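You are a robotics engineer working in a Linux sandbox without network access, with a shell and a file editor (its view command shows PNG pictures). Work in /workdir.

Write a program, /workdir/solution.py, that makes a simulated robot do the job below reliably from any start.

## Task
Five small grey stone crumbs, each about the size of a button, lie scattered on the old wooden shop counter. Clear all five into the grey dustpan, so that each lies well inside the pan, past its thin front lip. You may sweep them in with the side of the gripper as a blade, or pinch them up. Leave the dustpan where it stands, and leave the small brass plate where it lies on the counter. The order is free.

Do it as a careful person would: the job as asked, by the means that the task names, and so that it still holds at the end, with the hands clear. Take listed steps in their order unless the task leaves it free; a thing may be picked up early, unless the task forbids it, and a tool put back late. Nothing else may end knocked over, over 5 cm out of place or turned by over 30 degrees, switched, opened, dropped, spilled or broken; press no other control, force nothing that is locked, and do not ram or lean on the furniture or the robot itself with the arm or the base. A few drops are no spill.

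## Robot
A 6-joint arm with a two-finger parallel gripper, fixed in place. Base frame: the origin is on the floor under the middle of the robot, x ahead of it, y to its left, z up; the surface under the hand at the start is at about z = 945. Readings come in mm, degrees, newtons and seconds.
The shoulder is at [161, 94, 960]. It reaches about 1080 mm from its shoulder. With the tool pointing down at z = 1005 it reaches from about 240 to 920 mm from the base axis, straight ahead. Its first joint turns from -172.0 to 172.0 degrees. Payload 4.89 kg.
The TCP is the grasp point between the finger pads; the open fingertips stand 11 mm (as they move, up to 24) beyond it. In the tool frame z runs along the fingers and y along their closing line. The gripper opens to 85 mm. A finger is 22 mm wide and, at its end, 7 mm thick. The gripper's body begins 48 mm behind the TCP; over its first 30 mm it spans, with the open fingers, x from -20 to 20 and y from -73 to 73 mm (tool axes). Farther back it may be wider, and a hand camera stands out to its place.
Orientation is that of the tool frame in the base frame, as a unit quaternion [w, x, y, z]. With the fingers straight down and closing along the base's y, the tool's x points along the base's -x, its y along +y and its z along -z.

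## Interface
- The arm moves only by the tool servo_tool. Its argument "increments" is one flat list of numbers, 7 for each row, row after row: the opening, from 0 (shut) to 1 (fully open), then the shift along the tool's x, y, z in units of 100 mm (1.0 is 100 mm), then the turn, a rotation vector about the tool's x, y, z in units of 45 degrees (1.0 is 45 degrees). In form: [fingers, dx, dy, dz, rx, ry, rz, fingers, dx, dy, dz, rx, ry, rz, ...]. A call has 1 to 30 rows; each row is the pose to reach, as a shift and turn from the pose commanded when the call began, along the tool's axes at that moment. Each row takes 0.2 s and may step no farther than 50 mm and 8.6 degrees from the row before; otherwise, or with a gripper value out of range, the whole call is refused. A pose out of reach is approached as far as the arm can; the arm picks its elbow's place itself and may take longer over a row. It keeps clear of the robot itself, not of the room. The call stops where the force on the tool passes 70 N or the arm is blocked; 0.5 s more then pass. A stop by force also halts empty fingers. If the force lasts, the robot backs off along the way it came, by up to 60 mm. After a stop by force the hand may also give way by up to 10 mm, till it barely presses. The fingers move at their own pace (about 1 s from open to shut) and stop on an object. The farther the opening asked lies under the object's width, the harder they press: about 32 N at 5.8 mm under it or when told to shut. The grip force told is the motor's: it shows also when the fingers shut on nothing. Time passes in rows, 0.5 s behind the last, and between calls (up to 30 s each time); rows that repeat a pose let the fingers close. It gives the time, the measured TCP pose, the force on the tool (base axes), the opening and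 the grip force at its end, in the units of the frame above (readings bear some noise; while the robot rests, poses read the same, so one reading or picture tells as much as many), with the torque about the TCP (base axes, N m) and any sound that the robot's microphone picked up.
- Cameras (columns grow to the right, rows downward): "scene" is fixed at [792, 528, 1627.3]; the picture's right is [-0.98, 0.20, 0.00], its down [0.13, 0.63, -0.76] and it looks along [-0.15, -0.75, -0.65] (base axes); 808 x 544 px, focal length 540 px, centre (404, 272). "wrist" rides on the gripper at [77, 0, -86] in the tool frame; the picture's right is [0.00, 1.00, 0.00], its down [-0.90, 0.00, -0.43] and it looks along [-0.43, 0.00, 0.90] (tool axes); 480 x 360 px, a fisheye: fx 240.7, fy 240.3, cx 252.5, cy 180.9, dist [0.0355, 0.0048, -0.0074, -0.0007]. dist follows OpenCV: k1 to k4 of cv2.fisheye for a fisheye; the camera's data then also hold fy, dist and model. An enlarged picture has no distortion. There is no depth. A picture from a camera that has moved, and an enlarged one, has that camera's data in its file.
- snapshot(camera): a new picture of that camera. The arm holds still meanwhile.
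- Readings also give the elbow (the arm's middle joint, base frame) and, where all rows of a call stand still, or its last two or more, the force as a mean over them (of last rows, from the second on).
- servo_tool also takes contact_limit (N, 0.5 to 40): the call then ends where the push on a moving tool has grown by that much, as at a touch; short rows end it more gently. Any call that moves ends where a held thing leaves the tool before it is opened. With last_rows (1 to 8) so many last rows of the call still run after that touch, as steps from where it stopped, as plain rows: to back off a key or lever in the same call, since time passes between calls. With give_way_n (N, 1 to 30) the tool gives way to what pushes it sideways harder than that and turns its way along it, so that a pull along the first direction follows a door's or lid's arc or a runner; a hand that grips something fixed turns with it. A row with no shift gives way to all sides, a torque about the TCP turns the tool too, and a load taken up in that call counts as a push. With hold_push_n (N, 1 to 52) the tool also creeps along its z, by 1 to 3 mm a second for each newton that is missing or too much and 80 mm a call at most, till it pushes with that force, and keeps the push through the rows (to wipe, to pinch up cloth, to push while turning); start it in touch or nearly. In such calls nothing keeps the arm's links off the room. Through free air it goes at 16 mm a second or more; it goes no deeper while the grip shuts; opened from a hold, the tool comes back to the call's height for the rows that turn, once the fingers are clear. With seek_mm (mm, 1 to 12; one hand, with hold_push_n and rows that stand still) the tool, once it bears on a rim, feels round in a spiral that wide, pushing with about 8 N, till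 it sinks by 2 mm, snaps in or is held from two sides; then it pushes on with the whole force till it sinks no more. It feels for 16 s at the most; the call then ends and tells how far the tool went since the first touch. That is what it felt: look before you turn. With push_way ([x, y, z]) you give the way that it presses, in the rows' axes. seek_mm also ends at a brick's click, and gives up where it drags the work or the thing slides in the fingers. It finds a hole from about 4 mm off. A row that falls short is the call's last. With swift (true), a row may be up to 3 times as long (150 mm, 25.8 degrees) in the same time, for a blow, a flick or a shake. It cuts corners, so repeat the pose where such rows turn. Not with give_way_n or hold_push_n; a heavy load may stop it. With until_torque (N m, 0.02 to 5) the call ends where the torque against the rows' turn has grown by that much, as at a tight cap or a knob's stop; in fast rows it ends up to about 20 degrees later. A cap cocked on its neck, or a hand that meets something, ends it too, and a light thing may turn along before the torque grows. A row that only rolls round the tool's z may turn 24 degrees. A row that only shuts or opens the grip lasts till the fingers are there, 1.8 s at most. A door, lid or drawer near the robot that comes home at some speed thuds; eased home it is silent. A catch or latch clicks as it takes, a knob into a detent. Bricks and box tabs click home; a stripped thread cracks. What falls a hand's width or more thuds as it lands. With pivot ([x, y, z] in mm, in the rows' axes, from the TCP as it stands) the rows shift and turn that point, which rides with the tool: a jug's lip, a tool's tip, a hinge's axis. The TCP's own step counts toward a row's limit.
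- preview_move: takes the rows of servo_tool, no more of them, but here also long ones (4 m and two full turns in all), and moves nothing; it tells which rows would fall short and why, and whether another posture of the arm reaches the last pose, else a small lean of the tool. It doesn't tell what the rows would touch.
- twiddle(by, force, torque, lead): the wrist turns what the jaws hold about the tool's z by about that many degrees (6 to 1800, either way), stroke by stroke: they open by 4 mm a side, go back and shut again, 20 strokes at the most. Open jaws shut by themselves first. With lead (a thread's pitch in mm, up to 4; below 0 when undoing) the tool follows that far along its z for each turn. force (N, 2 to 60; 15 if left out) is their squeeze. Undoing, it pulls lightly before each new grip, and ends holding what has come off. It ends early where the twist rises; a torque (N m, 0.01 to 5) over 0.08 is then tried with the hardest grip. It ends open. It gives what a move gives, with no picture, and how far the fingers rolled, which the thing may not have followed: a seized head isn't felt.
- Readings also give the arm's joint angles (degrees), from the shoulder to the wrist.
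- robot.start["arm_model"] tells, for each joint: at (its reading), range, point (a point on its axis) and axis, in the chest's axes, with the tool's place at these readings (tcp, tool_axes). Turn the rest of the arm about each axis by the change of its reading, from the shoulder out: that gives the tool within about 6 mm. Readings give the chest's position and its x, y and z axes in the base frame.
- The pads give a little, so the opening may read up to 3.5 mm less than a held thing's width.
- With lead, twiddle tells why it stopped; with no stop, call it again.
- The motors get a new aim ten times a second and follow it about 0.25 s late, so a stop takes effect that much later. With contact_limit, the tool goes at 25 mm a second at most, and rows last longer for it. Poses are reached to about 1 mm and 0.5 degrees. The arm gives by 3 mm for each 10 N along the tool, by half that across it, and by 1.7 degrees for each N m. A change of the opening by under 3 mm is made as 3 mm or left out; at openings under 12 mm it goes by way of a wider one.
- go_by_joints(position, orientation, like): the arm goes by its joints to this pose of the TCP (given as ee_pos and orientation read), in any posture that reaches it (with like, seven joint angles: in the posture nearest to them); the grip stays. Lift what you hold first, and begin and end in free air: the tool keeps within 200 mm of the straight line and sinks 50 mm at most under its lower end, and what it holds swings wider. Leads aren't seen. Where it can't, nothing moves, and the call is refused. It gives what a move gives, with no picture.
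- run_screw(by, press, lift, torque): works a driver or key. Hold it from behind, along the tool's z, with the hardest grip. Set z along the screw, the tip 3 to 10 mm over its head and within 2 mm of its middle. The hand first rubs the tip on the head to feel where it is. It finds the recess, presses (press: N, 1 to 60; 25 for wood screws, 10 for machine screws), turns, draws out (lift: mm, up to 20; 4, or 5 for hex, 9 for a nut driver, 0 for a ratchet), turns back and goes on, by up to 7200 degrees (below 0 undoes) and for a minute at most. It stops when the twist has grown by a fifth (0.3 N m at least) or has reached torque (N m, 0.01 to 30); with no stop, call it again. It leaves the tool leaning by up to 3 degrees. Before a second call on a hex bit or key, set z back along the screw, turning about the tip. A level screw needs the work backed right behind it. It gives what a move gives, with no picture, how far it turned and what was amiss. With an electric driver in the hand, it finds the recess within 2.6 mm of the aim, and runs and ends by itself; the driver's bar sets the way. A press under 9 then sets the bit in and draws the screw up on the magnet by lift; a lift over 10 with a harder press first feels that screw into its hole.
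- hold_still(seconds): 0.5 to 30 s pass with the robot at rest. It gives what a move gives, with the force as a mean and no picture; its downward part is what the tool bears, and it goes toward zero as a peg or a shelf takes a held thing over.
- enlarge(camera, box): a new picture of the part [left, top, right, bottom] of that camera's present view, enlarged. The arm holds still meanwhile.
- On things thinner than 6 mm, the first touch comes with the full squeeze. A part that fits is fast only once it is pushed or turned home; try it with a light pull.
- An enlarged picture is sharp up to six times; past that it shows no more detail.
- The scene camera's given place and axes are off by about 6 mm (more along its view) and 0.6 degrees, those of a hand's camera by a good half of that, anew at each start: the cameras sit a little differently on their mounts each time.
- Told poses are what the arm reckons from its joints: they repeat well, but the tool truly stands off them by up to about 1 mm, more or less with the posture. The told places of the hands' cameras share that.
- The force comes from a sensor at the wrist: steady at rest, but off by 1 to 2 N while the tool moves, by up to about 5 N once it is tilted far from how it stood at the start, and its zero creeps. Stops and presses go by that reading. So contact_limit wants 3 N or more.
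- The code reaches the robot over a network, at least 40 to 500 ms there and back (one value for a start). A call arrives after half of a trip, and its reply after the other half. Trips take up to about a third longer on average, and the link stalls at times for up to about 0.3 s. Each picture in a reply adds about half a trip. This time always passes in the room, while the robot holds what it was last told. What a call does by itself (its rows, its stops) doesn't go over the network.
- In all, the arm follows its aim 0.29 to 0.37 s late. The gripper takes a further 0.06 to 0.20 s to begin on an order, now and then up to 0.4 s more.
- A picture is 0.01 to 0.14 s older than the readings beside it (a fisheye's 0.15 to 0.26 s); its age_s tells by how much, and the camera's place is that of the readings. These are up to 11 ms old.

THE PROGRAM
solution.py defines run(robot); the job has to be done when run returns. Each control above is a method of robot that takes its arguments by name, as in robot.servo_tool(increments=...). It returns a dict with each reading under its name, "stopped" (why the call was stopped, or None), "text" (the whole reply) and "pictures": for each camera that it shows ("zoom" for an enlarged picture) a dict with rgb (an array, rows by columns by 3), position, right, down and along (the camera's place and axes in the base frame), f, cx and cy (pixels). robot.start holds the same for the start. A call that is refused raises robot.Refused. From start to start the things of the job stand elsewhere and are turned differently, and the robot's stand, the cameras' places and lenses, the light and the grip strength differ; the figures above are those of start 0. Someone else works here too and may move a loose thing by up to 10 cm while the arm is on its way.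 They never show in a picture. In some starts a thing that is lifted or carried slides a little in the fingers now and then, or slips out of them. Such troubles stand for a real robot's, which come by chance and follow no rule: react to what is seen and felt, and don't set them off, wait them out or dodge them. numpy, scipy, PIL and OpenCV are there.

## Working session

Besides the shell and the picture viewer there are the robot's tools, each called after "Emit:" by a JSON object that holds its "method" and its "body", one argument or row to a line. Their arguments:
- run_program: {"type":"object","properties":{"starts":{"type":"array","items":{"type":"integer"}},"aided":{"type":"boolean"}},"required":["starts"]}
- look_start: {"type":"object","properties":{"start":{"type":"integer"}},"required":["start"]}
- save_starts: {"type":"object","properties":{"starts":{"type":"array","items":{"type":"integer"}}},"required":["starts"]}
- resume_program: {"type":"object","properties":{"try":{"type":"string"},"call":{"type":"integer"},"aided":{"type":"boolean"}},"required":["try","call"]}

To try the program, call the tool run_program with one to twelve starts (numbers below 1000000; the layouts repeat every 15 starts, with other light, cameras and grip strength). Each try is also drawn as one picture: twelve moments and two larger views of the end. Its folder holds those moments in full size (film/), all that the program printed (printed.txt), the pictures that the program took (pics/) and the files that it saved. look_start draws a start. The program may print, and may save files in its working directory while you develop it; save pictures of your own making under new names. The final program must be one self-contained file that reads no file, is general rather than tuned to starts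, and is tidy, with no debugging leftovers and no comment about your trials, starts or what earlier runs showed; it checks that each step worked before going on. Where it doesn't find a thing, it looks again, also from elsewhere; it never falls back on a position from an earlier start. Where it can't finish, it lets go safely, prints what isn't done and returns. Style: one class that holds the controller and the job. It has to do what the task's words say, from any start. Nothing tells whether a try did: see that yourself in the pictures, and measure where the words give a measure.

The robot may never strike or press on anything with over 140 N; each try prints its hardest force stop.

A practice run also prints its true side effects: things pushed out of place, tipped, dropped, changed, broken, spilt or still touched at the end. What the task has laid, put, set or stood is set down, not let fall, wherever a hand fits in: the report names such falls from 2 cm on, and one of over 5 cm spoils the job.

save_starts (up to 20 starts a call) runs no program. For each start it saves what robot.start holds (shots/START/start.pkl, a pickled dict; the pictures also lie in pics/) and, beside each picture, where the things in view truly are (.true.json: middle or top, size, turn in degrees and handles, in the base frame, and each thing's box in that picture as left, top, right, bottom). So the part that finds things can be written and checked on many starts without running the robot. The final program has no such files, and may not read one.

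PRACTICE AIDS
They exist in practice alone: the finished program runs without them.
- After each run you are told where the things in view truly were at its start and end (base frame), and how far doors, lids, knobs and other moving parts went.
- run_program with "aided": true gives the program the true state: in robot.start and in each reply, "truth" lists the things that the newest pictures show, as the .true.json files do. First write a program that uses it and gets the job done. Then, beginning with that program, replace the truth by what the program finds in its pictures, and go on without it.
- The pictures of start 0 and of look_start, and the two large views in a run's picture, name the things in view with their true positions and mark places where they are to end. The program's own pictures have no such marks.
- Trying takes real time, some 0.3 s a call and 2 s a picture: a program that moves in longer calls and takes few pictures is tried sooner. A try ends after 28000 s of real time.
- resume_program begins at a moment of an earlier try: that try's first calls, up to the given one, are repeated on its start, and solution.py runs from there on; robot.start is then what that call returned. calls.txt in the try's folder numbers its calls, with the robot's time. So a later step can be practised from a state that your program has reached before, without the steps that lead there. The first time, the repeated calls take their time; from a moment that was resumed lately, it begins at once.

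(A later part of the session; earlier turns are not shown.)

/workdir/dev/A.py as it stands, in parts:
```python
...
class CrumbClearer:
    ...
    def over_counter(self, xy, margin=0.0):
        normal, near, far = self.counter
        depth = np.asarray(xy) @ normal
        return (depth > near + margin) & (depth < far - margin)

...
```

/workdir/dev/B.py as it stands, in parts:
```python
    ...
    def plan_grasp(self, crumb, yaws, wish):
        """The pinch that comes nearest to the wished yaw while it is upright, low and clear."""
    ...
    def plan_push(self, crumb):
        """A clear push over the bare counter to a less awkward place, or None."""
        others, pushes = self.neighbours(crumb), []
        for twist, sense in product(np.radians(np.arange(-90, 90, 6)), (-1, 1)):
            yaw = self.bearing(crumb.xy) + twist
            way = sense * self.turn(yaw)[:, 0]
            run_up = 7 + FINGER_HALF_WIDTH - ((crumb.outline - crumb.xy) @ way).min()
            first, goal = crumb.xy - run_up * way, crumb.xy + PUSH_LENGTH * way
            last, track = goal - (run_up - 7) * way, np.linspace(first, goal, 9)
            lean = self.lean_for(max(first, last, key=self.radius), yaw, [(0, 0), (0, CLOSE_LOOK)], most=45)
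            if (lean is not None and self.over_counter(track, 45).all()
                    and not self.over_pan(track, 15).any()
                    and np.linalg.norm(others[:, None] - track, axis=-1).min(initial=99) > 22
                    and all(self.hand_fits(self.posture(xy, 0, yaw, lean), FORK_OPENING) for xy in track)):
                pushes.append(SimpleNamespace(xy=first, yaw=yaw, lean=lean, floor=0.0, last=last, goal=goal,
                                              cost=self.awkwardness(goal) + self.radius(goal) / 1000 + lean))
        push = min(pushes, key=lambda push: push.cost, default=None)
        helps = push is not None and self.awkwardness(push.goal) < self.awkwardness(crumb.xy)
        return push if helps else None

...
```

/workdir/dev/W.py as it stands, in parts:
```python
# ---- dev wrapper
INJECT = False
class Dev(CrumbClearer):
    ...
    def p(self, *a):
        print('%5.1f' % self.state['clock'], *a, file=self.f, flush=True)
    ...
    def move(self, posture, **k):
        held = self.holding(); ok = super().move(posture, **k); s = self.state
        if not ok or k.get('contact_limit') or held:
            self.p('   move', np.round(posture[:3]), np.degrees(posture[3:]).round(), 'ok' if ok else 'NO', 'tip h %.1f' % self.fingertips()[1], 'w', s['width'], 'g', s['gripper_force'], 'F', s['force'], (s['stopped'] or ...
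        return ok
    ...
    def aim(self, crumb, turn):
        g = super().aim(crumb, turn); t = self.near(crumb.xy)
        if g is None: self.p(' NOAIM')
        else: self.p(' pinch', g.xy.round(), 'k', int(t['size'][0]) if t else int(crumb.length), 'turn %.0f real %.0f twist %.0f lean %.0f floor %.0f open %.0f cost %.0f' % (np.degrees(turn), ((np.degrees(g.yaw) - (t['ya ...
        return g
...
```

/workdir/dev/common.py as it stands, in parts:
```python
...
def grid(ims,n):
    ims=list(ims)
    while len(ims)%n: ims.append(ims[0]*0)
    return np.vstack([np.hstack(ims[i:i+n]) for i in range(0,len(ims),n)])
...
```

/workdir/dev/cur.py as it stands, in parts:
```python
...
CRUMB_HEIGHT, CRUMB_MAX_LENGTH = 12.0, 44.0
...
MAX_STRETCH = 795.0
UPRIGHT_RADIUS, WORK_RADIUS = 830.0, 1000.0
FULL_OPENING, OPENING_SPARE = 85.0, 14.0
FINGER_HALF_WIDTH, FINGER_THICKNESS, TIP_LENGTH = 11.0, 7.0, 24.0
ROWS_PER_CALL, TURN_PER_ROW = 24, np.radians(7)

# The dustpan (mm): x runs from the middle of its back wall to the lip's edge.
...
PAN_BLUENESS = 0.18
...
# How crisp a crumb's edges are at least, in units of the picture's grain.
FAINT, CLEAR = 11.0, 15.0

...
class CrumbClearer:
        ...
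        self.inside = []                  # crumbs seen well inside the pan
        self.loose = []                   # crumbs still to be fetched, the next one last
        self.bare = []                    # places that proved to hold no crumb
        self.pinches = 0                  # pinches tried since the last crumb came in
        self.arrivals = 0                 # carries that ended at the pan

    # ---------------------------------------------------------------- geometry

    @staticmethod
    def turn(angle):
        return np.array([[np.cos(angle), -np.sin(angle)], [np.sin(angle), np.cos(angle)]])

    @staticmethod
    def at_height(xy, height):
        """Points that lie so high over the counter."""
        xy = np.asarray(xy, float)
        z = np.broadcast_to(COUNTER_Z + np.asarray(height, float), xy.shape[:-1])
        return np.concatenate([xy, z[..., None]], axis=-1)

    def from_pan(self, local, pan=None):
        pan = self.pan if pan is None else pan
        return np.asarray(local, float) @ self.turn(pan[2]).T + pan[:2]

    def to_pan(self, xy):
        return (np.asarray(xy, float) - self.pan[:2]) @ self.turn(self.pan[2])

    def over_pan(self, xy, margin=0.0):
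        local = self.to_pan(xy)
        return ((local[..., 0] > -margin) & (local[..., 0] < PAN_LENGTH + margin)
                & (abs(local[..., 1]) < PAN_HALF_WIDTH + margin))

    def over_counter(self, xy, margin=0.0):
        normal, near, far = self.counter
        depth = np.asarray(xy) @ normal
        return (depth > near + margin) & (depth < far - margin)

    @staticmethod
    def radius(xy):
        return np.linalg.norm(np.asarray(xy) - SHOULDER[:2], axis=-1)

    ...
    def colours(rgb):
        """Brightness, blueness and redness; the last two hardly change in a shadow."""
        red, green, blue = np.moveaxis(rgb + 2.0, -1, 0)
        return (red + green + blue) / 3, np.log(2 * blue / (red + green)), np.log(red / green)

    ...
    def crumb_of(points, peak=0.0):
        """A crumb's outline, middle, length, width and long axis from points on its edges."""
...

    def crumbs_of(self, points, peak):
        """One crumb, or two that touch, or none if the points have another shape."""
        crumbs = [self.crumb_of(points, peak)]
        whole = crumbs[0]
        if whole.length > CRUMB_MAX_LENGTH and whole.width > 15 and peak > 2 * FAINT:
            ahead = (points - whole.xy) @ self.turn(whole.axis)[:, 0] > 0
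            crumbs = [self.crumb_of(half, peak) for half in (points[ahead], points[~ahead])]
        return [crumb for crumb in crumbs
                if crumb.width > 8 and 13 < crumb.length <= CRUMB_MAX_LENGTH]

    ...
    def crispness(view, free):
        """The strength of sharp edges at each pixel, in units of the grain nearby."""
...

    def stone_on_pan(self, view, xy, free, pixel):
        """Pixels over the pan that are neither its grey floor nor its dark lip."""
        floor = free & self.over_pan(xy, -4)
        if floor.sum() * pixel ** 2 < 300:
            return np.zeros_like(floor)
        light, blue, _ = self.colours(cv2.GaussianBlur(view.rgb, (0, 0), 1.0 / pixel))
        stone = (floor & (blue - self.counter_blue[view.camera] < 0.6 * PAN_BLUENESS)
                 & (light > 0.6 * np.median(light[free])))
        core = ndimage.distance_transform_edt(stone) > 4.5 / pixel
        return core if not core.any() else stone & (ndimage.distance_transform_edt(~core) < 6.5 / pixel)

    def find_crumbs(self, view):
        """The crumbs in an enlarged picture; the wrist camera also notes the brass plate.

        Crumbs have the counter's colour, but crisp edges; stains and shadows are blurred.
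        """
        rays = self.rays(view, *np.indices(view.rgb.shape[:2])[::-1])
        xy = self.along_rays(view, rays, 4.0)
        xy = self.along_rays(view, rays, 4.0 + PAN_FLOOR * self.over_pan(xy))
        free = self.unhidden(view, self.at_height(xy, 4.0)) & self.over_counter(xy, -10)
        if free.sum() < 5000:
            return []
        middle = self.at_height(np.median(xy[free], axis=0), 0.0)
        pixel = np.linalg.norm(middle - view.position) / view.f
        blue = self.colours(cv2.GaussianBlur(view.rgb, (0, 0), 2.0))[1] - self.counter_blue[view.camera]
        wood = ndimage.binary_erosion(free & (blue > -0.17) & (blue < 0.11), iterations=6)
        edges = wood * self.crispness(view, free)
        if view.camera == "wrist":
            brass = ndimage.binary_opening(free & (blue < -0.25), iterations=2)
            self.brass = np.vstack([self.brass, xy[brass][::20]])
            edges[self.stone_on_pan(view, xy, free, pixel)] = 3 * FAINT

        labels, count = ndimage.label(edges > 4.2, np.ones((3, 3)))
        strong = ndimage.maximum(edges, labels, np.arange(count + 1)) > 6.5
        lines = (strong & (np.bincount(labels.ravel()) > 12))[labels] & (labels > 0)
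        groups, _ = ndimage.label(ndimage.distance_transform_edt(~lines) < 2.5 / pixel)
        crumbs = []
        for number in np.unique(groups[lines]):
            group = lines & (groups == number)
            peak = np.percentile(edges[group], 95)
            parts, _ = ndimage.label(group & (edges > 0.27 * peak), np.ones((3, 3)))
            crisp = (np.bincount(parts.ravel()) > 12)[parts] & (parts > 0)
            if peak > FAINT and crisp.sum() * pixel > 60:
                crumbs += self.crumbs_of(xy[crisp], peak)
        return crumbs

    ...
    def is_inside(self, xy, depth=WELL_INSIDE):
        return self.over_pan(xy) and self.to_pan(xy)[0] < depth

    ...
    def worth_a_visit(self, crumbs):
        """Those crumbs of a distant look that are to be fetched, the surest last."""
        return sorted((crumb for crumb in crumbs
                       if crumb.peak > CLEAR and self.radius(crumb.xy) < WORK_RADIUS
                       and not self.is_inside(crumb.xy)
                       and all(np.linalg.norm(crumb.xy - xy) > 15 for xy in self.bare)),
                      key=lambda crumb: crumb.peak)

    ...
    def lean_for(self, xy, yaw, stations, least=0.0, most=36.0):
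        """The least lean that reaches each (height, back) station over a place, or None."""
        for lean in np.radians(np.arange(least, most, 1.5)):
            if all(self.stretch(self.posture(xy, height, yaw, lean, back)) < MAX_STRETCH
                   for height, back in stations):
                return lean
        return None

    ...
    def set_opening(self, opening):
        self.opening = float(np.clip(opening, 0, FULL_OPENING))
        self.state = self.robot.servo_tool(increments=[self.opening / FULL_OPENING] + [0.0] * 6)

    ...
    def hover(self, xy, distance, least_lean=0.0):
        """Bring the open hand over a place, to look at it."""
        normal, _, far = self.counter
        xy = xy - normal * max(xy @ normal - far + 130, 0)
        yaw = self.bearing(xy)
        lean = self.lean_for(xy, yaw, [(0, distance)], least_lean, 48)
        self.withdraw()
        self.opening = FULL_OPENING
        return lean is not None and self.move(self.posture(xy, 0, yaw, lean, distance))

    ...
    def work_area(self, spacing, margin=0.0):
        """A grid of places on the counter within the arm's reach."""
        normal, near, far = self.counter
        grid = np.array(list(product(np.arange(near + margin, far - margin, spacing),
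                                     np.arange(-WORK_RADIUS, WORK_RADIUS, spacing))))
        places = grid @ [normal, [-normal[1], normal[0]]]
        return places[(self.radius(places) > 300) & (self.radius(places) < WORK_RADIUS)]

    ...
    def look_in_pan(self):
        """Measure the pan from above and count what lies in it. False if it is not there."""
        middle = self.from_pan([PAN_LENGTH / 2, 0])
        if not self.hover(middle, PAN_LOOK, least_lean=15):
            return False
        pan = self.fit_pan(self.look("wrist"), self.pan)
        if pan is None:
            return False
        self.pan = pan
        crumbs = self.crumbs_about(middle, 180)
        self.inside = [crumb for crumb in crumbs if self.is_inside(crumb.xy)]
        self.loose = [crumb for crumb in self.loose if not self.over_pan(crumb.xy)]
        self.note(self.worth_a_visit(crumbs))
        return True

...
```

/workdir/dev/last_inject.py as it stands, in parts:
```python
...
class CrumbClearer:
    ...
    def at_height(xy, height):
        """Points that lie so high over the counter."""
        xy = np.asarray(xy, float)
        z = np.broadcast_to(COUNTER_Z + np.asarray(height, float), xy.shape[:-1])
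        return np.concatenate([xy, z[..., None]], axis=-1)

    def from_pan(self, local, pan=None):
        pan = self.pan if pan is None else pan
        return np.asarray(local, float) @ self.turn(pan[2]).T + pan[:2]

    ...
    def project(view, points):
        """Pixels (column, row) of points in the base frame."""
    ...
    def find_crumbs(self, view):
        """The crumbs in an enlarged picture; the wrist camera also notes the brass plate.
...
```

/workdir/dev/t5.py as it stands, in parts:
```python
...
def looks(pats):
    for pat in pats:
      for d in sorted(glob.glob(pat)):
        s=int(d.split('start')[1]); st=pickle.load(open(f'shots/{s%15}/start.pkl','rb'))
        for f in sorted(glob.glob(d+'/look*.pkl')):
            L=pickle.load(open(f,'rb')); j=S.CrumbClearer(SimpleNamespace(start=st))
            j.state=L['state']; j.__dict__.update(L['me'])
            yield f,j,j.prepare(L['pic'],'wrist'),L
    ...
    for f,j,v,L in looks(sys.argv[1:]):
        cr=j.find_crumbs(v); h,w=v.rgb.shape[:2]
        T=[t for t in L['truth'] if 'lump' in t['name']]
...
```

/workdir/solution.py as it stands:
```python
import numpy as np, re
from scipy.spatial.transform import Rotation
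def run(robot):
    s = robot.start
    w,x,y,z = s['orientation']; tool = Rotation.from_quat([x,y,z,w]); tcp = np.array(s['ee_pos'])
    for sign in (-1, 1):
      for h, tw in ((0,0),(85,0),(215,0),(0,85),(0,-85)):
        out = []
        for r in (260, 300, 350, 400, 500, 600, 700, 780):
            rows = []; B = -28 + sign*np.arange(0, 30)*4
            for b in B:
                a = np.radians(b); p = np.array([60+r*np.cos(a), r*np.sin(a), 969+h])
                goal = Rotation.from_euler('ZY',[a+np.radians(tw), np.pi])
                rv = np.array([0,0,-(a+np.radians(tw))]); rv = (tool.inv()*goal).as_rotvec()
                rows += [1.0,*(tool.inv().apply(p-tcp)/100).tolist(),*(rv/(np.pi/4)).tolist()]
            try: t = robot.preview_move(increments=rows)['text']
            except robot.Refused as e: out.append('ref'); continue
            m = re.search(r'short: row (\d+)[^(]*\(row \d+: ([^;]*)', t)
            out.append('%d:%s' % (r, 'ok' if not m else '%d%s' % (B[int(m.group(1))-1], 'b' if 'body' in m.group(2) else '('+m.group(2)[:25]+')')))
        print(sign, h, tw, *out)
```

```bash
cd /workdir && python3 - <<'EOF'
A=open('dev/A.py').read(); B=open('dev/B.py').read()
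def rep(s,a,b):
    assert s.count(a)==1,(s.count(a),a); return s.replace(a,b)
def cut(s,a,b,new):
    i=s.index(a); j=s.index(b,i) if b else len(s); return s[:i]+new+s[j:]
B=cut(B,'    @staticmethod\n    def crispness','    def stone_on_pan','''    @staticmethod
    def crisp_edges(view, free, pixel):
        """The strength of sharp edges in units of the grain nearby, without long straight ones."""
        level = np.log(view.rgb.mean(axis=-1) + 20)
        detail = cv2.GaussianBlur(level, (0, 0), 1.2) - cv2.GaussianBlur(level, (0, 0), 3.6)
        slope = cv2.Sobel(detail, -1, 1, 0) + 1j * cv2.Sobel(detail, -1, 0, 1)
        grain = ndimage.percentile_filter(abs(slope)[::8, ::8], 35, size=17)
        grain = np.maximum(grain, 0.7 * np.percentile(abs(slope)[free], 35))
        edges = abs(slope) / (cv2.resize(grain, slope.shape[::-1]) + 1e-4)

        rows, columns = np.nonzero(edges > FAINT_EDGE)
        facing, straight = np.angle(slope[rows, columns]), np.zeros(edges.shape, bool)
        for angle in np.radians(np.arange(0, 180, 1.5)):
            alike = abs(np.sin(facing - angle)) < 0.25
            row, column = rows[alike], columns[alike]
            line = (column * np.cos(angle) + row * np.sin(angle) + edges.shape[1]).astype(int)
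            long = np.bincount(line)[line] * pixel > CRUMB_MAX_LENGTH
            straight[row[long], column[long]] = True
        return edges * ~ndimage.binary_dilation(straight, iterations=2)

''')
B=rep(B,'edges = wood * self.crispness(view, free)','edges = wood * self.crisp_edges(view, free, pixel)')
B=rep(B,'edges > 4.2,','edges > FAINT_EDGE,')
B=rep(B,'peak = np.percentile(edges[group], 95)','peak = min(np.percentile(edges[group], 95), 3 * FAINT)')
A=rep(A,'FAINT, CLEAR = 11.0, 15.0','FAINT_EDGE, FAINT, CLEAR = 4.2, 11.0, 15.0')
open('dev/A.py','w').write(A); open('dev/B.py','w').write(B)
EOF
python3 dev/t2.py | tail -20; cat dev/A.py dev/B.py > dev/cur.py; (python3 dev/t2.py > /tmp/t2.txt &) ; time python3 dev/t5.py 'runs/017*'; sleep 20; cat /tmp/t2.txt
```

```text
MISS 004_start7 tile [317.0, -212.0, 950.0]
MISS 004_start7 tile [562.0, -100.0, 950.0]
MISS 004_start7 tile [484.0, -115.0, 949.0]

51 [[ 17.3  24.6  42.9  93.1 113.9]
 [-11.4  -0.5   1.6   9.3  13.9]
 [-10.7  -0.8   1.9   4.9   5.9]
 [  1.    1.    1.    1.    2. ]]
80 [[14.  15.  26.1 42.1 56.4]
 [-2.2 -1.6  0.1  2.5  5. ]
 [-1.4 -0.9  1.9  4.6  6. ]
 [ 1.   1.   1.   1.   1. ]]
57 [[ 11.1  12.1  17.9  28.6  33.7]
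 [-10.8  -9.5  -5.9  -2.4  -1.2]
 [ -9.3  -7.6  -3.6   0.8   1.2]
 [  1.    1.    1.    1.    1. ]]
{'tile': [11, 11, 11, 11, 11, 11, 11, 11, 11, 11, 11, 11, 11, 12, 12, 12, 12, 12, 12, 12, 12, 12, 13, 13, 13, 13, 13, 13, 13, 13, 13, 13, 13, 14, 14, 14, 14, 14, 15, 15, 15, 16, 16, 16, 16, 16, 17, 17, 17, 17, 17, 18, 18, 18, 18, 19, 19, 19, 20, 21, 21, 21, 22, 80, 80], 'z1': [11, 22], 'low': []}
crumbs 417 found 316 distinct bad 40 fp 3 close err [2.1 4.6 9.9]
MISS 004_start7 tile [317.0, -212.0, 950.0]
MISS 004_start7 tile [562.0, -100.0, 950.0]
MISS 004_start7 tile [484.0, -115.0, 949.0]

51 [[ 17.8  24.8  33.   33.   33. ]
 [-11.4  -0.2   3.    9.4  13.9]
 [-10.7  -0.7   2.9   5.7   7.2]
 [  1.    1.    1.    1.    2. ]]
80 [[14.  15.  26.1 33.  33. ]
 [-2.7 -1.6  0.4  3.1  5. ]
 [-2.  -0.9  1.9  4.7  6. ]
 [ 1.   1.   1.   1.   1. ]]
57 [[ 11.1  12.1  17.9  28.6  33. ]
 [-10.8  -9.5  -5.9  -2.4  -1.2]
 [ -9.3  -7.6  -3.6   0.8   1.2]
 [  1.    1.    1.    1.    1. ]]
{'tile': [11, 11, 11, 11, 11, 11, 11, 12, 12, 12, 12, 12, 12, 12, 13, 13, 13, 13, 13, 13, 13, 13, 13, 14, 14, 14, 14, 15, 16, 16, 16, 16, 16, 16, 17, 17, 17, 18, 19, 20, 20, 20, 22], 'z1': [], 'low': []}
real	0m38.533s
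user	0m36.897s
sys	0m0.764s
```

View /workdir/dev/o.png

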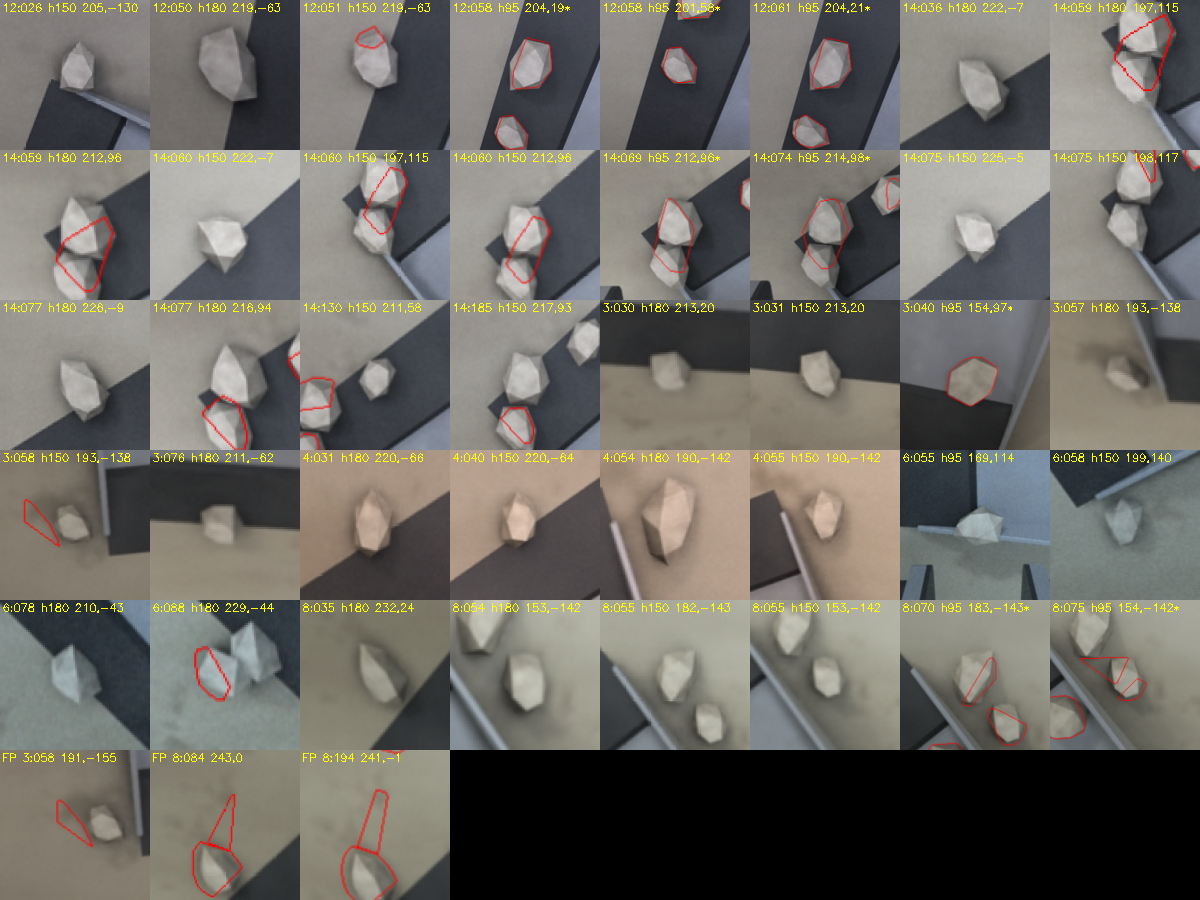

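```bash
cd /workdir && cat > dev/t6.py <<'EOF'
import sys; sys.path.insert(0,'dev')
from t5 import *
from scipy import ndimage
want=dict(a.split('@') for a in sys.argv[2:]); ims=[]
for f,j,v,L in looks([sys.argv[1]]):
    k='%s:%s'%(f.split('start')[1].split('/')[0],f[-7:-4])
    if k not in want: continue
    P=j.at_height(j.from_pan([float(x) for x in want[k].split(',')]),5)
    keep={}
    def tr(fr,ev,arg):
        if fr.f_code.co_name=='find_crumbs':
            def loc(fr,ev,arg):
                if ev=='return': keep.update(fr.f_locals)
                return loc
            return loc
    sys.settrace(tr); j.find_crumbs(v); sys.settrace(None)
    uv=j.project(v,P); r=int(50/(np.linalg.norm(P-v.position)/v.f))
    e=keep['edges']; im=np.stack([np.clip(e*10,0,255),np.clip(e*10,0,255)*keep['lines'],~keep['wood']*110],-1).astype(np.uint8)
    c=lambda im:cv2.resize(cv2.getRectSubPix(im,(2*r,2*r),tuple(map(float,uv))),(200,200),interpolation=cv2.INTER_AREA)
    a=c(v.rgb.astype(np.uint8)); cv2.putText(a,'%s %.2f'%(k,keep['pixel']),(2,11),0,0.4,(255,255,0),1)
    ims+=[a,c(im)]
cv2.imwrite('dev/o.png',grid(ims,6)[...,::-1])
EOF
python3 dev/t6.py 'runs/017*' 12:026@205,-130 12:050@219,-63 14:036@222,-7 14:060@222,-7 3:031@213,20 3:058@193,-138 4:040@220,-64 4:055@190,-142 8:055@170,-143 8:075@154,-142 8:035@232,24 12:058@204,19
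```

```text
(no output)
```

View /workdir/dev/o.png

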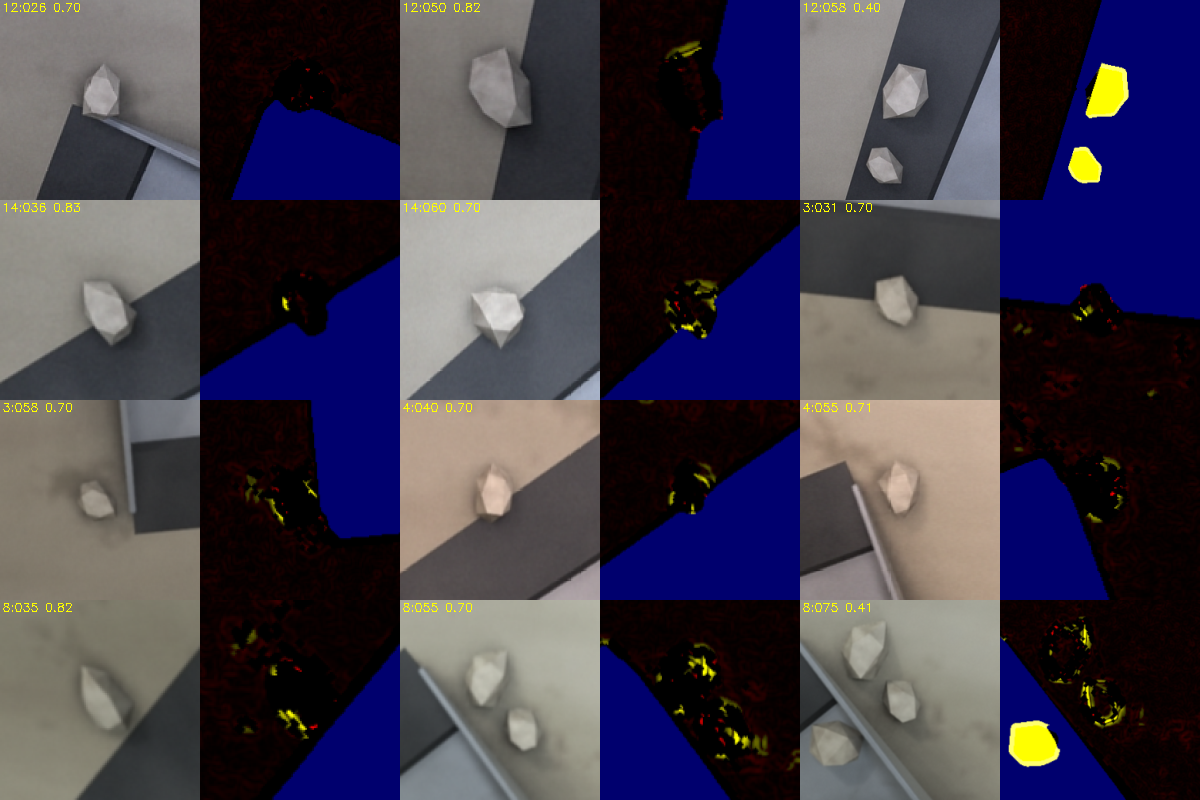

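```bash
cd /workdir && python3 - <<'EOF'
A=open('dev/A.py').read(); B=open('dev/B.py').read()
def rep(s,a,b):
    assert s.count(a)==1,(s.count(a),a); return s.replace(a,b)
def cut(s,a,b,new):
    i=s.index(a); j=s.index(b,i) if b else len(s); return s[:i]+new+s[j:]
B=cut(B,'    @staticmethod\n    def crisp_edges','    def find_crumbs','''    @staticmethod
    def crispness(view, wood):
        """The strength of sharp edges within the wood-coloured part, in units of the grain nearby."""
        level, weight = np.log(view.rgb.mean(axis=-1) + 20), wood.astype(np.float32) + 1e-6
        fine, coarse = (cv2.GaussianBlur(level * weight, (0, 0), blur) / cv2.GaussianBlur(weight, (0, 0), blur)
                        for blur in (1.2, 3.6))
        edges = np.hypot(cv2.Sobel(fine - coarse, -1, 1, 0), cv2.Sobel(fine - coarse, -1, 0, 1))
        usual = np.percentile(edges[wood], 35)
        grain = ndimage.percentile_filter(np.where(wood, edges, usual)[::8, ::8], 35, size=17)
        grain = cv2.resize(np.maximum(grain, 0.7 * usual), edges.shape[::-1])
        return ndimage.binary_erosion(wood, iterations=2) * edges / (grain + 1e-4)

    def stone_on_pan(self, view, xy, free, pixel):
        """Pixels within the pan's outline that are neither its grey floor nor its dark lip."""
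        light, blue, _ = self.colours(cv2.GaussianBlur(view.rgb, (0, 0), 1.0 / pixel))
        stone = ((blue - self.counter_blue[view.camera] < 0.6 * PAN_BLUENESS)
                 & (light > 0.6 * np.median(light[free])))
        pan = free & ~stone & self.over_pan(xy, 8) & (self.to_pan(xy)[..., 0] > 4)
        pan = ndimage.binary_opening(pan, iterations=3).astype(np.uint8)
        if pan.any():
            cv2.fillConvexPoly(pan, cv2.convexHull(cv2.findNonZero(pan)), 1)
        stone &= pan > 0
        core = ndimage.distance_transform_edt(stone) > 3 / pixel
        return core if not core.any() else stone & (ndimage.distance_transform_edt(~core) < 5 / pixel)

''')
B=rep(B,'''        wood = ndimage.binary_erosion(free & (blue > -0.17) & (blue < 0.11), iterations=6)
        edges = wood * self.crisp_edges(view, free, pixel)''','''        wood = ndimage.binary_erosion(free & (blue > -0.17) & (blue < 0.11), iterations=4)
        edges = self.crispness(view, wood) if wood.any() else np.zeros(wood.shape)''')
open('dev/A.py','w').write(A); open('dev/B.py','w').write(B)
EOF
cat dev/A.py dev/B.py > dev/cur.py; python3 dev/t2.py > /tmp/t2.txt & python3 dev/t5.py 'runs/017*'; wait; cat /tmp/t2.txt
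```

```text
crumbs 417 found 315 distinct bad 27 fp 8 close err [2.5 5.8 8.1]
MISS 004_start7 tile [317.0, -212.0, 950.0]
MISS 004_start7 tile [562.0, -100.0, 950.0]
MISS 004_start7 tile [484.0, -115.0, 949.0]

51 [[ 17.3  24.5  33.   33.   33. ]
 [-11.   -0.1   3.   10.2  13.9]
 [-10.2  -0.6   3.3   6.    7.2]
 [  1.    1.    1.    1.5   2. ]]
80 [[14.  15.3 26.1 33.  33. ]
 [-2.2 -1.6  0.4  3.1  5.2]
 [-1.4 -0.9  1.9  4.7  5.9]
 [ 1.   1.   1.   1.   1. ]]
58 [[ 12.   13.9  21.3  33.   33. ]
 [-13.   -9.6  -5.5  -1.4   8.4]
 [-11.9  -7.8  -3.8   0.8   1.3]
 [  1.    1.    1.    1.    1. ]]
{'tile': [11, 11, 11, 11, 11, 11, 11, 11, 11, 11, 11, 11, 11, 12, 12, 12, 12, 12, 12, 12, 12, 13, 13, 13, 13, 13, 13, 13, 13, 14, 14, 14, 14, 14, 15, 15, 15, 15, 15, 15, 16, 16, 16, 16, 16, 16, 17, 17, 17, 17, 17, 18, 18, 18, 19, 19, 19, 19, 20, 20, 23, 23, 23, 24, 24, 30, 33, 33, 33, 33, 33, 33, 33, 33, 33], 'z1': [28, 33, 33], 'low': []}
```

View /workdir/dev/o.png

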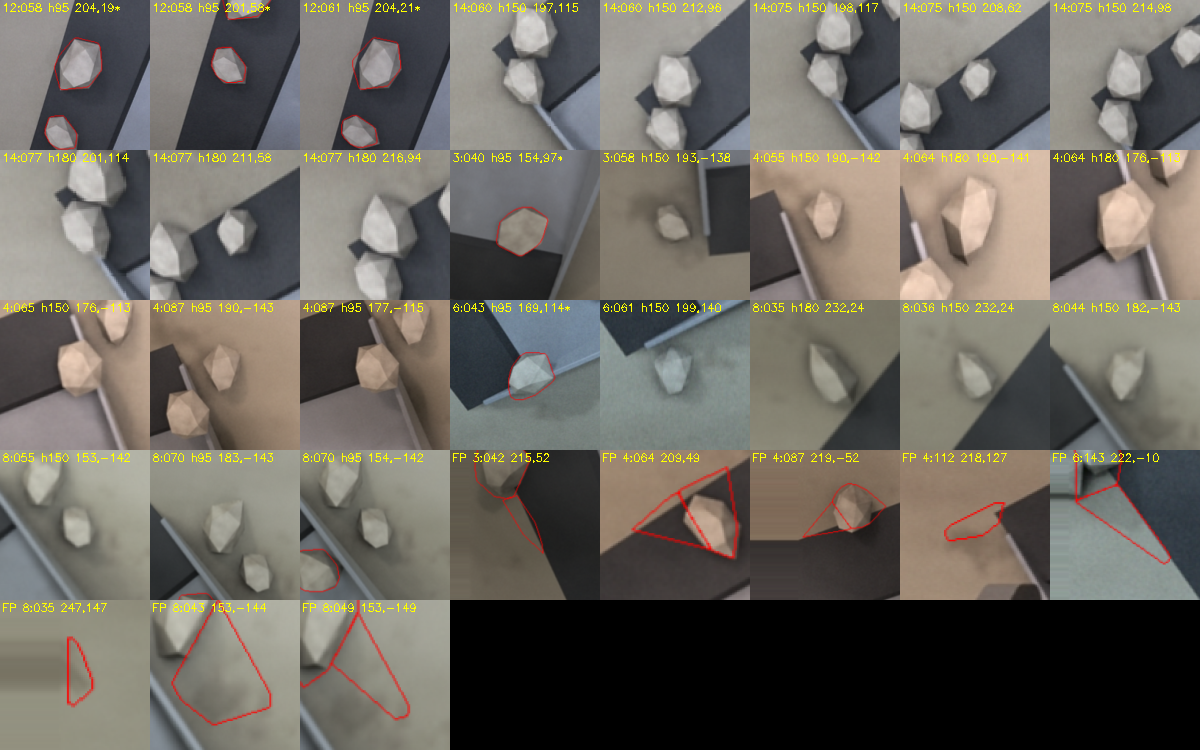

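```bash
cd /workdir && python3 dev/t6.py 'runs/017*' 14:075@208,90 3:058@193,-138 3:042@215,52 4:064@209,49 4:055@190,-142 4:087@183,-130 6:061@199,140 8:036@232,24 8:055@170,-143 8:070@168,-142 8:043@170,-144 6:143@222,-20
```

```text
(no output)
```

View /workdir/dev/o.png

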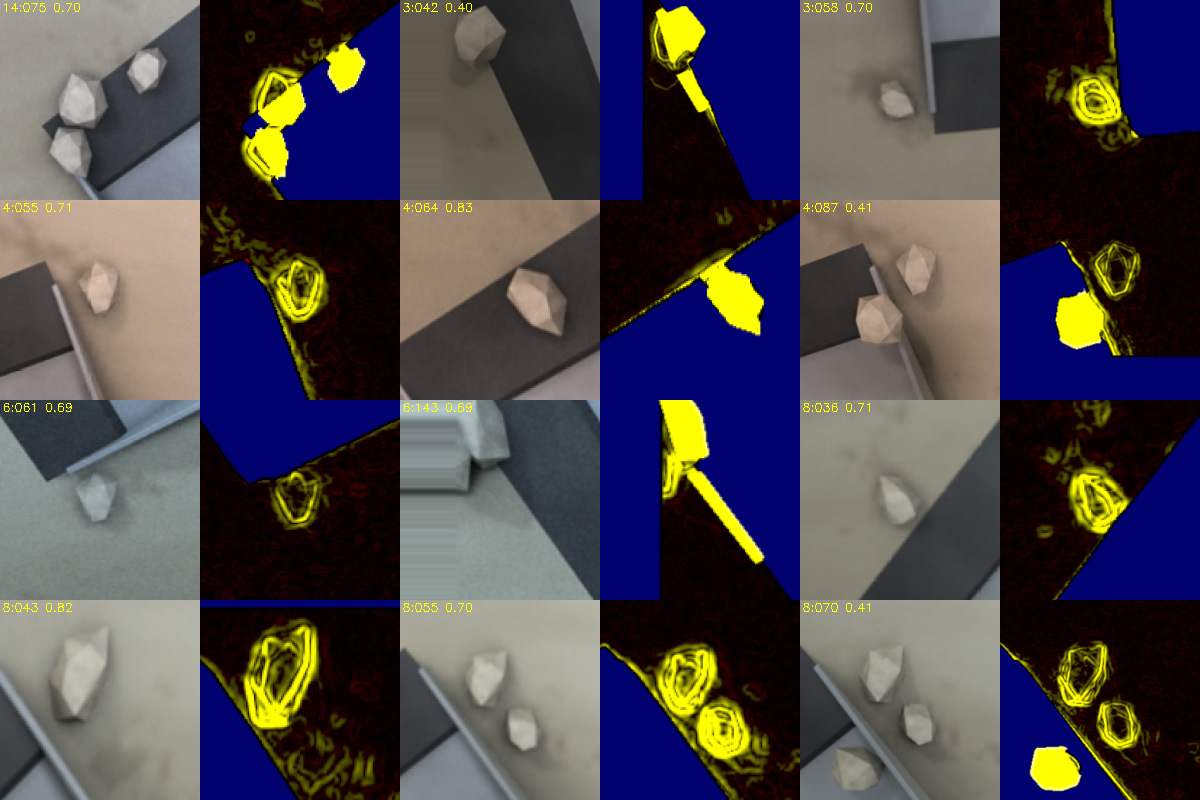

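```bash
cd /workdir && python3 - <<'EOF'
A=open('dev/A.py').read(); B=open('dev/B.py').read()
def rep(s,a,b):
    assert s.count(a)==1,(s.count(a),a); return s.replace(a,b)
def cut(s,a,b,new):
    i=s.index(a); j=s.index(b,i) if b else len(s); return s[:i]+new+s[j:]
B=cut(B,'    def crumbs_of(','    @staticmethod\n    def crispness','''    def crumbs_of(self, crisp, xy, pixel, peak):
        """The crumb that some edges outline; in a larger cluster, one for each thick core."""
        crumbs = [self.crumb_of(xy[crisp], peak)]
        if CRUMB_MAX_LENGTH < crumbs[0].length < 4 * CRUMB_MAX_LENGTH and peak > CLEAR:
            solid = ndimage.binary_fill_holes(ndimage.distance_transform_edt(~crisp) < 2 / pixel)
            depth, crumbs = ndimage.distance_transform_edt(solid) * pixel - 2, []
            while depth.max() > 6.5:
                distance = np.linalg.norm(xy - xy.reshape(-1, 2)[depth.argmax()], axis=-1)
                part = crisp & (distance < depth.max() + 4)
                crumbs += [self.crumb_of(xy[part], peak)] if part.any() else []
                depth[distance < max(depth.max() + 6, 18)] = 0
        return [crumb for crumb in crumbs
                if crumb.width > 8 and 13 < crumb.length <= CRUMB_MAX_LENGTH]

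''')
B=rep(B,'self.crumbs_of(xy[crisp], peak)','self.crumbs_of(crisp, xy, pixel, peak)')
B=rep(B,'ndimage.binary_erosion(wood, iterations=2) * edges','(ndimage.distance_transform_edt(wood) > 4) * edges')
B=rep(B,'''        wood = ndimage.binary_erosion(free & (blue > -0.17) & (blue < 0.11), iterations=4)''','''        wood = ndimage.distance_transform_edt(free & (blue > -0.17) & (blue < 0.6 * PAN_BLUENESS)) > 5''')
B=rep(B,'peak = min(np.percentile(edges[group], 95), 3 * FAINT)','peak = min(np.percentile(edges[group], 95), 9 * FAINT)')
B=cut(B,'''        stone = ((blue - self''','''        if pan.any():''','''        grey = blue - self.counter_blue[view.camera] > 0.6 * PAN_BLUENESS
        pan = free & grey & self.over_pan(xy, 8) & (self.to_pan(xy)[..., 0] > 4)
        pan = ndimage.binary_opening(pan, iterations=3).astype(np.uint8)
''')
B=rep(B,'        stone &= pan > 0\n','        stone = (pan > 0) & ~grey & (light > 0.6 * np.median(light[free]))\n')
open('dev/A.py','w').write(A); open('dev/B.py','w').write(B)
EOF
cat dev/A.py dev/B.py > dev/cur.py; python3 dev/t2.py > /tmp/t2.txt & python3 dev/t5.py 'runs/017*' 'runs/016*'; wait; cat /tmp/t2.txt
```

```text
crumbs 480 found 461 distinct bad 15 fp 9 close err [2.2 5.6 6.8]
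MISS 004_start7 tile [317.0, -212.0, 950.0]
MISS 004_start7 tile [562.0, -100.0, 950.0]
MISS 004_start7 tile [484.0, -115.0, 949.0]

51 [[ 17.3  24.6  42.9  92.9  99. ]
 [-10.4  -0.5   1.7   9.3  13.9]
 [ -8.3  -0.8   1.9   5.    5.9]
 [  1.    1.    1.    1.    2. ]]
80 [[14.  15.3 26.1 43.  55.5]
 [-2.5 -1.6  0.1  2.6 11.1]
 [-1.4 -0.9  2.   4.6  5.9]
 [ 1.   1.   1.   1.   1. ]]
58 [[ 12.   13.5  21.4  36.2  43.2]
 [-13.5  -9.7  -5.8  -1.4   6.6]
 [-12.4  -8.5  -4.2   0.2   1.1]
 [  1.    1.    1.    1.    1. ]]
{'tile': [11, 11, 11, 11, 11, 11, 11, 11, 11, 11, 11, 11, 11, 11, 11, 11, 12, 12, 12, 12, 12, 12, 12, 12, 12, 12, 12, 13, 13, 13, 13, 13, 13, 13, 13, 13, 13, 14, 14, 14, 14, 14, 15, 15, 15, 15, 15, 15, 15, 16, 16, 16, 16, 16, 16, 17, 17, 17, 17, 17, 18, 18, 18, 19, 19, 19, 19, 19, 19, 20, 20, 20, 21, 22, 23, 24, 32], 'z1': [15, 29], 'low': []}
```

View /workdir/dev/o.png

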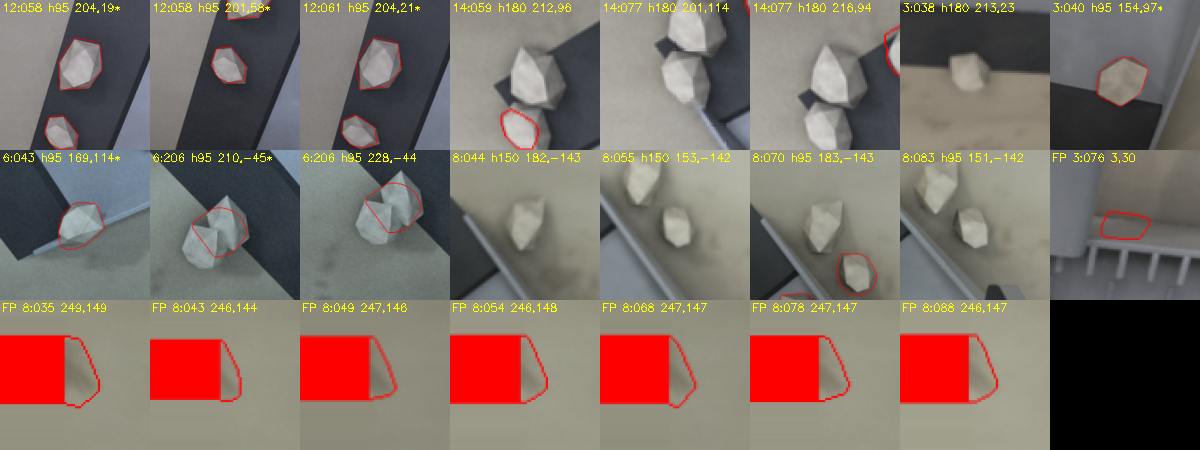

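```bash
cd /workdir && python3 - <<'EOF'
A=open('dev/A.py').read(); B=open('dev/B.py').read()
def rep(s,a,b):
    assert s.count(a)==1,(s.count(a),a); return s.replace(a,b)
def cut(s,a,b,new):
    i=s.index(a); j=s.index(b,i) if b else len(s); return s[:i]+new+s[j:]
B=rep(B,'if CRUMB_MAX_LENGTH < crumbs[0].length < 4 * CRUMB_MAX_LENGTH and peak > CLEAR:','if crumbs[0].length > CRUMB_MAX_LENGTH and peak > CLEAR:')
B=rep(B,'self.inside = [crumb for crumb in crumbs if self.is_inside(crumb.xy)]','self.inside = [crumb for crumb in crumbs if self.is_inside(crumb.xy) and self.over_pan(crumb.xy, -7)]')
A=rep(A,'UPRIGHT_RADIUS, WORK_RADIUS = 830.0, 1000.0\n','''UPRIGHT_RADIUS, WORK_RADIUS = 830.0, 1000.0
# Behind this line on its right the arm would meet the robot's body: normal, distance.
BODY_LINE = np.array([0.94, -0.34]), 230.0
LEAST_YAW = np.radians(-172)
''')
A=rep(A,'''    @staticmethod
    def bearing(xy):''','''    def within_reach(self, xy, margin=0.0):
        normal, distance = BODY_LINE
        return (self.radius(xy) < WORK_RADIUS) & (np.asarray(xy) @ normal > distance + margin)

    @staticmethod
    def bearing(xy):''')
B=rep(B,'crumb.peak > CLEAR and self.radius(crumb.xy) < WORK_RADIUS','crumb.peak > CLEAR and self.within_reach(crumb.xy, -30)')
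B=rep(B,'(self.radius(places) > 300) & (self.radius(places) < WORK_RADIUS)','(self.radius(places) > 280) & self.within_reach(places, -60)')
B=rep(B,'''        """The least lean that reaches each (height, back) station over a place, or None."""
''','''        """The least lean that reaches each (height, back) station over a place, or None."""
        if yaw < LEAST_YAW or not self.within_reach(xy, -15):
            return None
''')
B=rep(B,'''        xy = xy - normal * max(xy @ normal - far + 130, 0)
''','''        xy = xy - normal * max(xy @ normal - far + 130, 0)
        xy = xy + BODY_LINE[0] * max(BODY_LINE[1] - xy @ BODY_LINE[0], 0)
''')
B=rep(B,'''increments=[self.opening / FULL_OPENING] + [0.0] * 6)''','''increments=([self.opening / FULL_OPENING] + [0.0] * 6) * 3)''')
open('dev/A.py','w').write(A); open('dev/B.py','w').write(B)
import numpy as np
n=np.array([.94,-.34])
for r,b in((300,-84),(350,-84),(400,-84),(500,-96),(600,-96),(700,-96),(780,-104)): print(r,int((np.array([60,0])+r*np.array([np.cos(np.radians(b)),np.sin(np.radians(b))]))@n),end=' | ')
print('home',np.array([430,-200])@n,'crumbs',np.array([[148,-386],[317,-212],[439,-75],[430,-84],[539,-19],[570,20],[806,149],[400,60],[350,20]])@n)
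EOF
cat dev/A.py dev/B.py > dev/cur.py; python3 dev/t2.py > /tmp/t2.txt & python3 dev/t5.py 'runs/017*' 'runs/016*'; wait; tail -1 /tmp/t2.txt
```

```text
300 187 | 350 209 | 400 230 | 500 176 | 600 200 | 700 224 | 780 136 | home 472.2 crumbs [270.36 370.06 438.16 432.76 513.12 529.   706.98 355.6  322.2 ]
crumbs 480 found 466 distinct bad 13 fp 9 close err [2.2 5.6 6.8]
{'tile': [11, 11, 11, 11, 11, 11, 11, 11, 11, 11, 11, 11, 11, 11, 11, 11, 12, 12, 12, 12, 12, 12, 12, 12, 12, 12, 12, 13, 13, 13, 13, 13, 13, 13, 13, 13, 13, 14, 14, 14, 14, 14, 15, 15, 15, 15, 15, 15, 15, 16, 16, 16, 16, 16, 16, 17, 17, 17, 17, 17, 18, 18, 18, 19, 19, 19, 19, 19, 19, 20, 20, 20, 21, 22, 23, 24, 32], 'z1': [15, 29], 'low': []}
```

```bash
cd /workdir && python3 - <<'EOF'
B=open('dev/B.py').read()
a='''self.over_counter(track, 45).all()
'''
assert B.count(a)==1
B=B.replace(a,'''self.over_counter(track, 45).all()
                    and self.within_reach(goal)''').replace('self.within_reach(goal)                    and not','self.within_reach(goal) and not')
open('dev/B.py','w').write(B)
W=open('dev/W.py').read()
W=W.replace("(s['stopped'] or '')[:40]","(s['stopped'] or '')[11:90].replace('the force on the tool','F')")
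W=W.replace("if g is None: self.p(' NOAIM')","if g is None: self.p(' NOAIM', self.plan_grasp(crumb, self.bearing(crumb.xy) + np.radians(np.arange(-90, 90, 5)), 0) is None)")
open('dev/W.py','w').write(W)
EOF
grep -n -A2 'over_counter(track' dev/B.py; cat dev/A.py dev/B.py dev/W.py | sed 's/^INJECT = False/INJECT = True/' > solution.py && python3 -c "import solution"
```

```text
417:            if (lean is not None and self.over_counter(track, 45).all()
418-                    and self.within_reach(goal) and not self.over_pan(track, 15).any()
419-                    and np.linalg.norm(others[:, None] - track, axis=-1).min(initial=99) > 22
```

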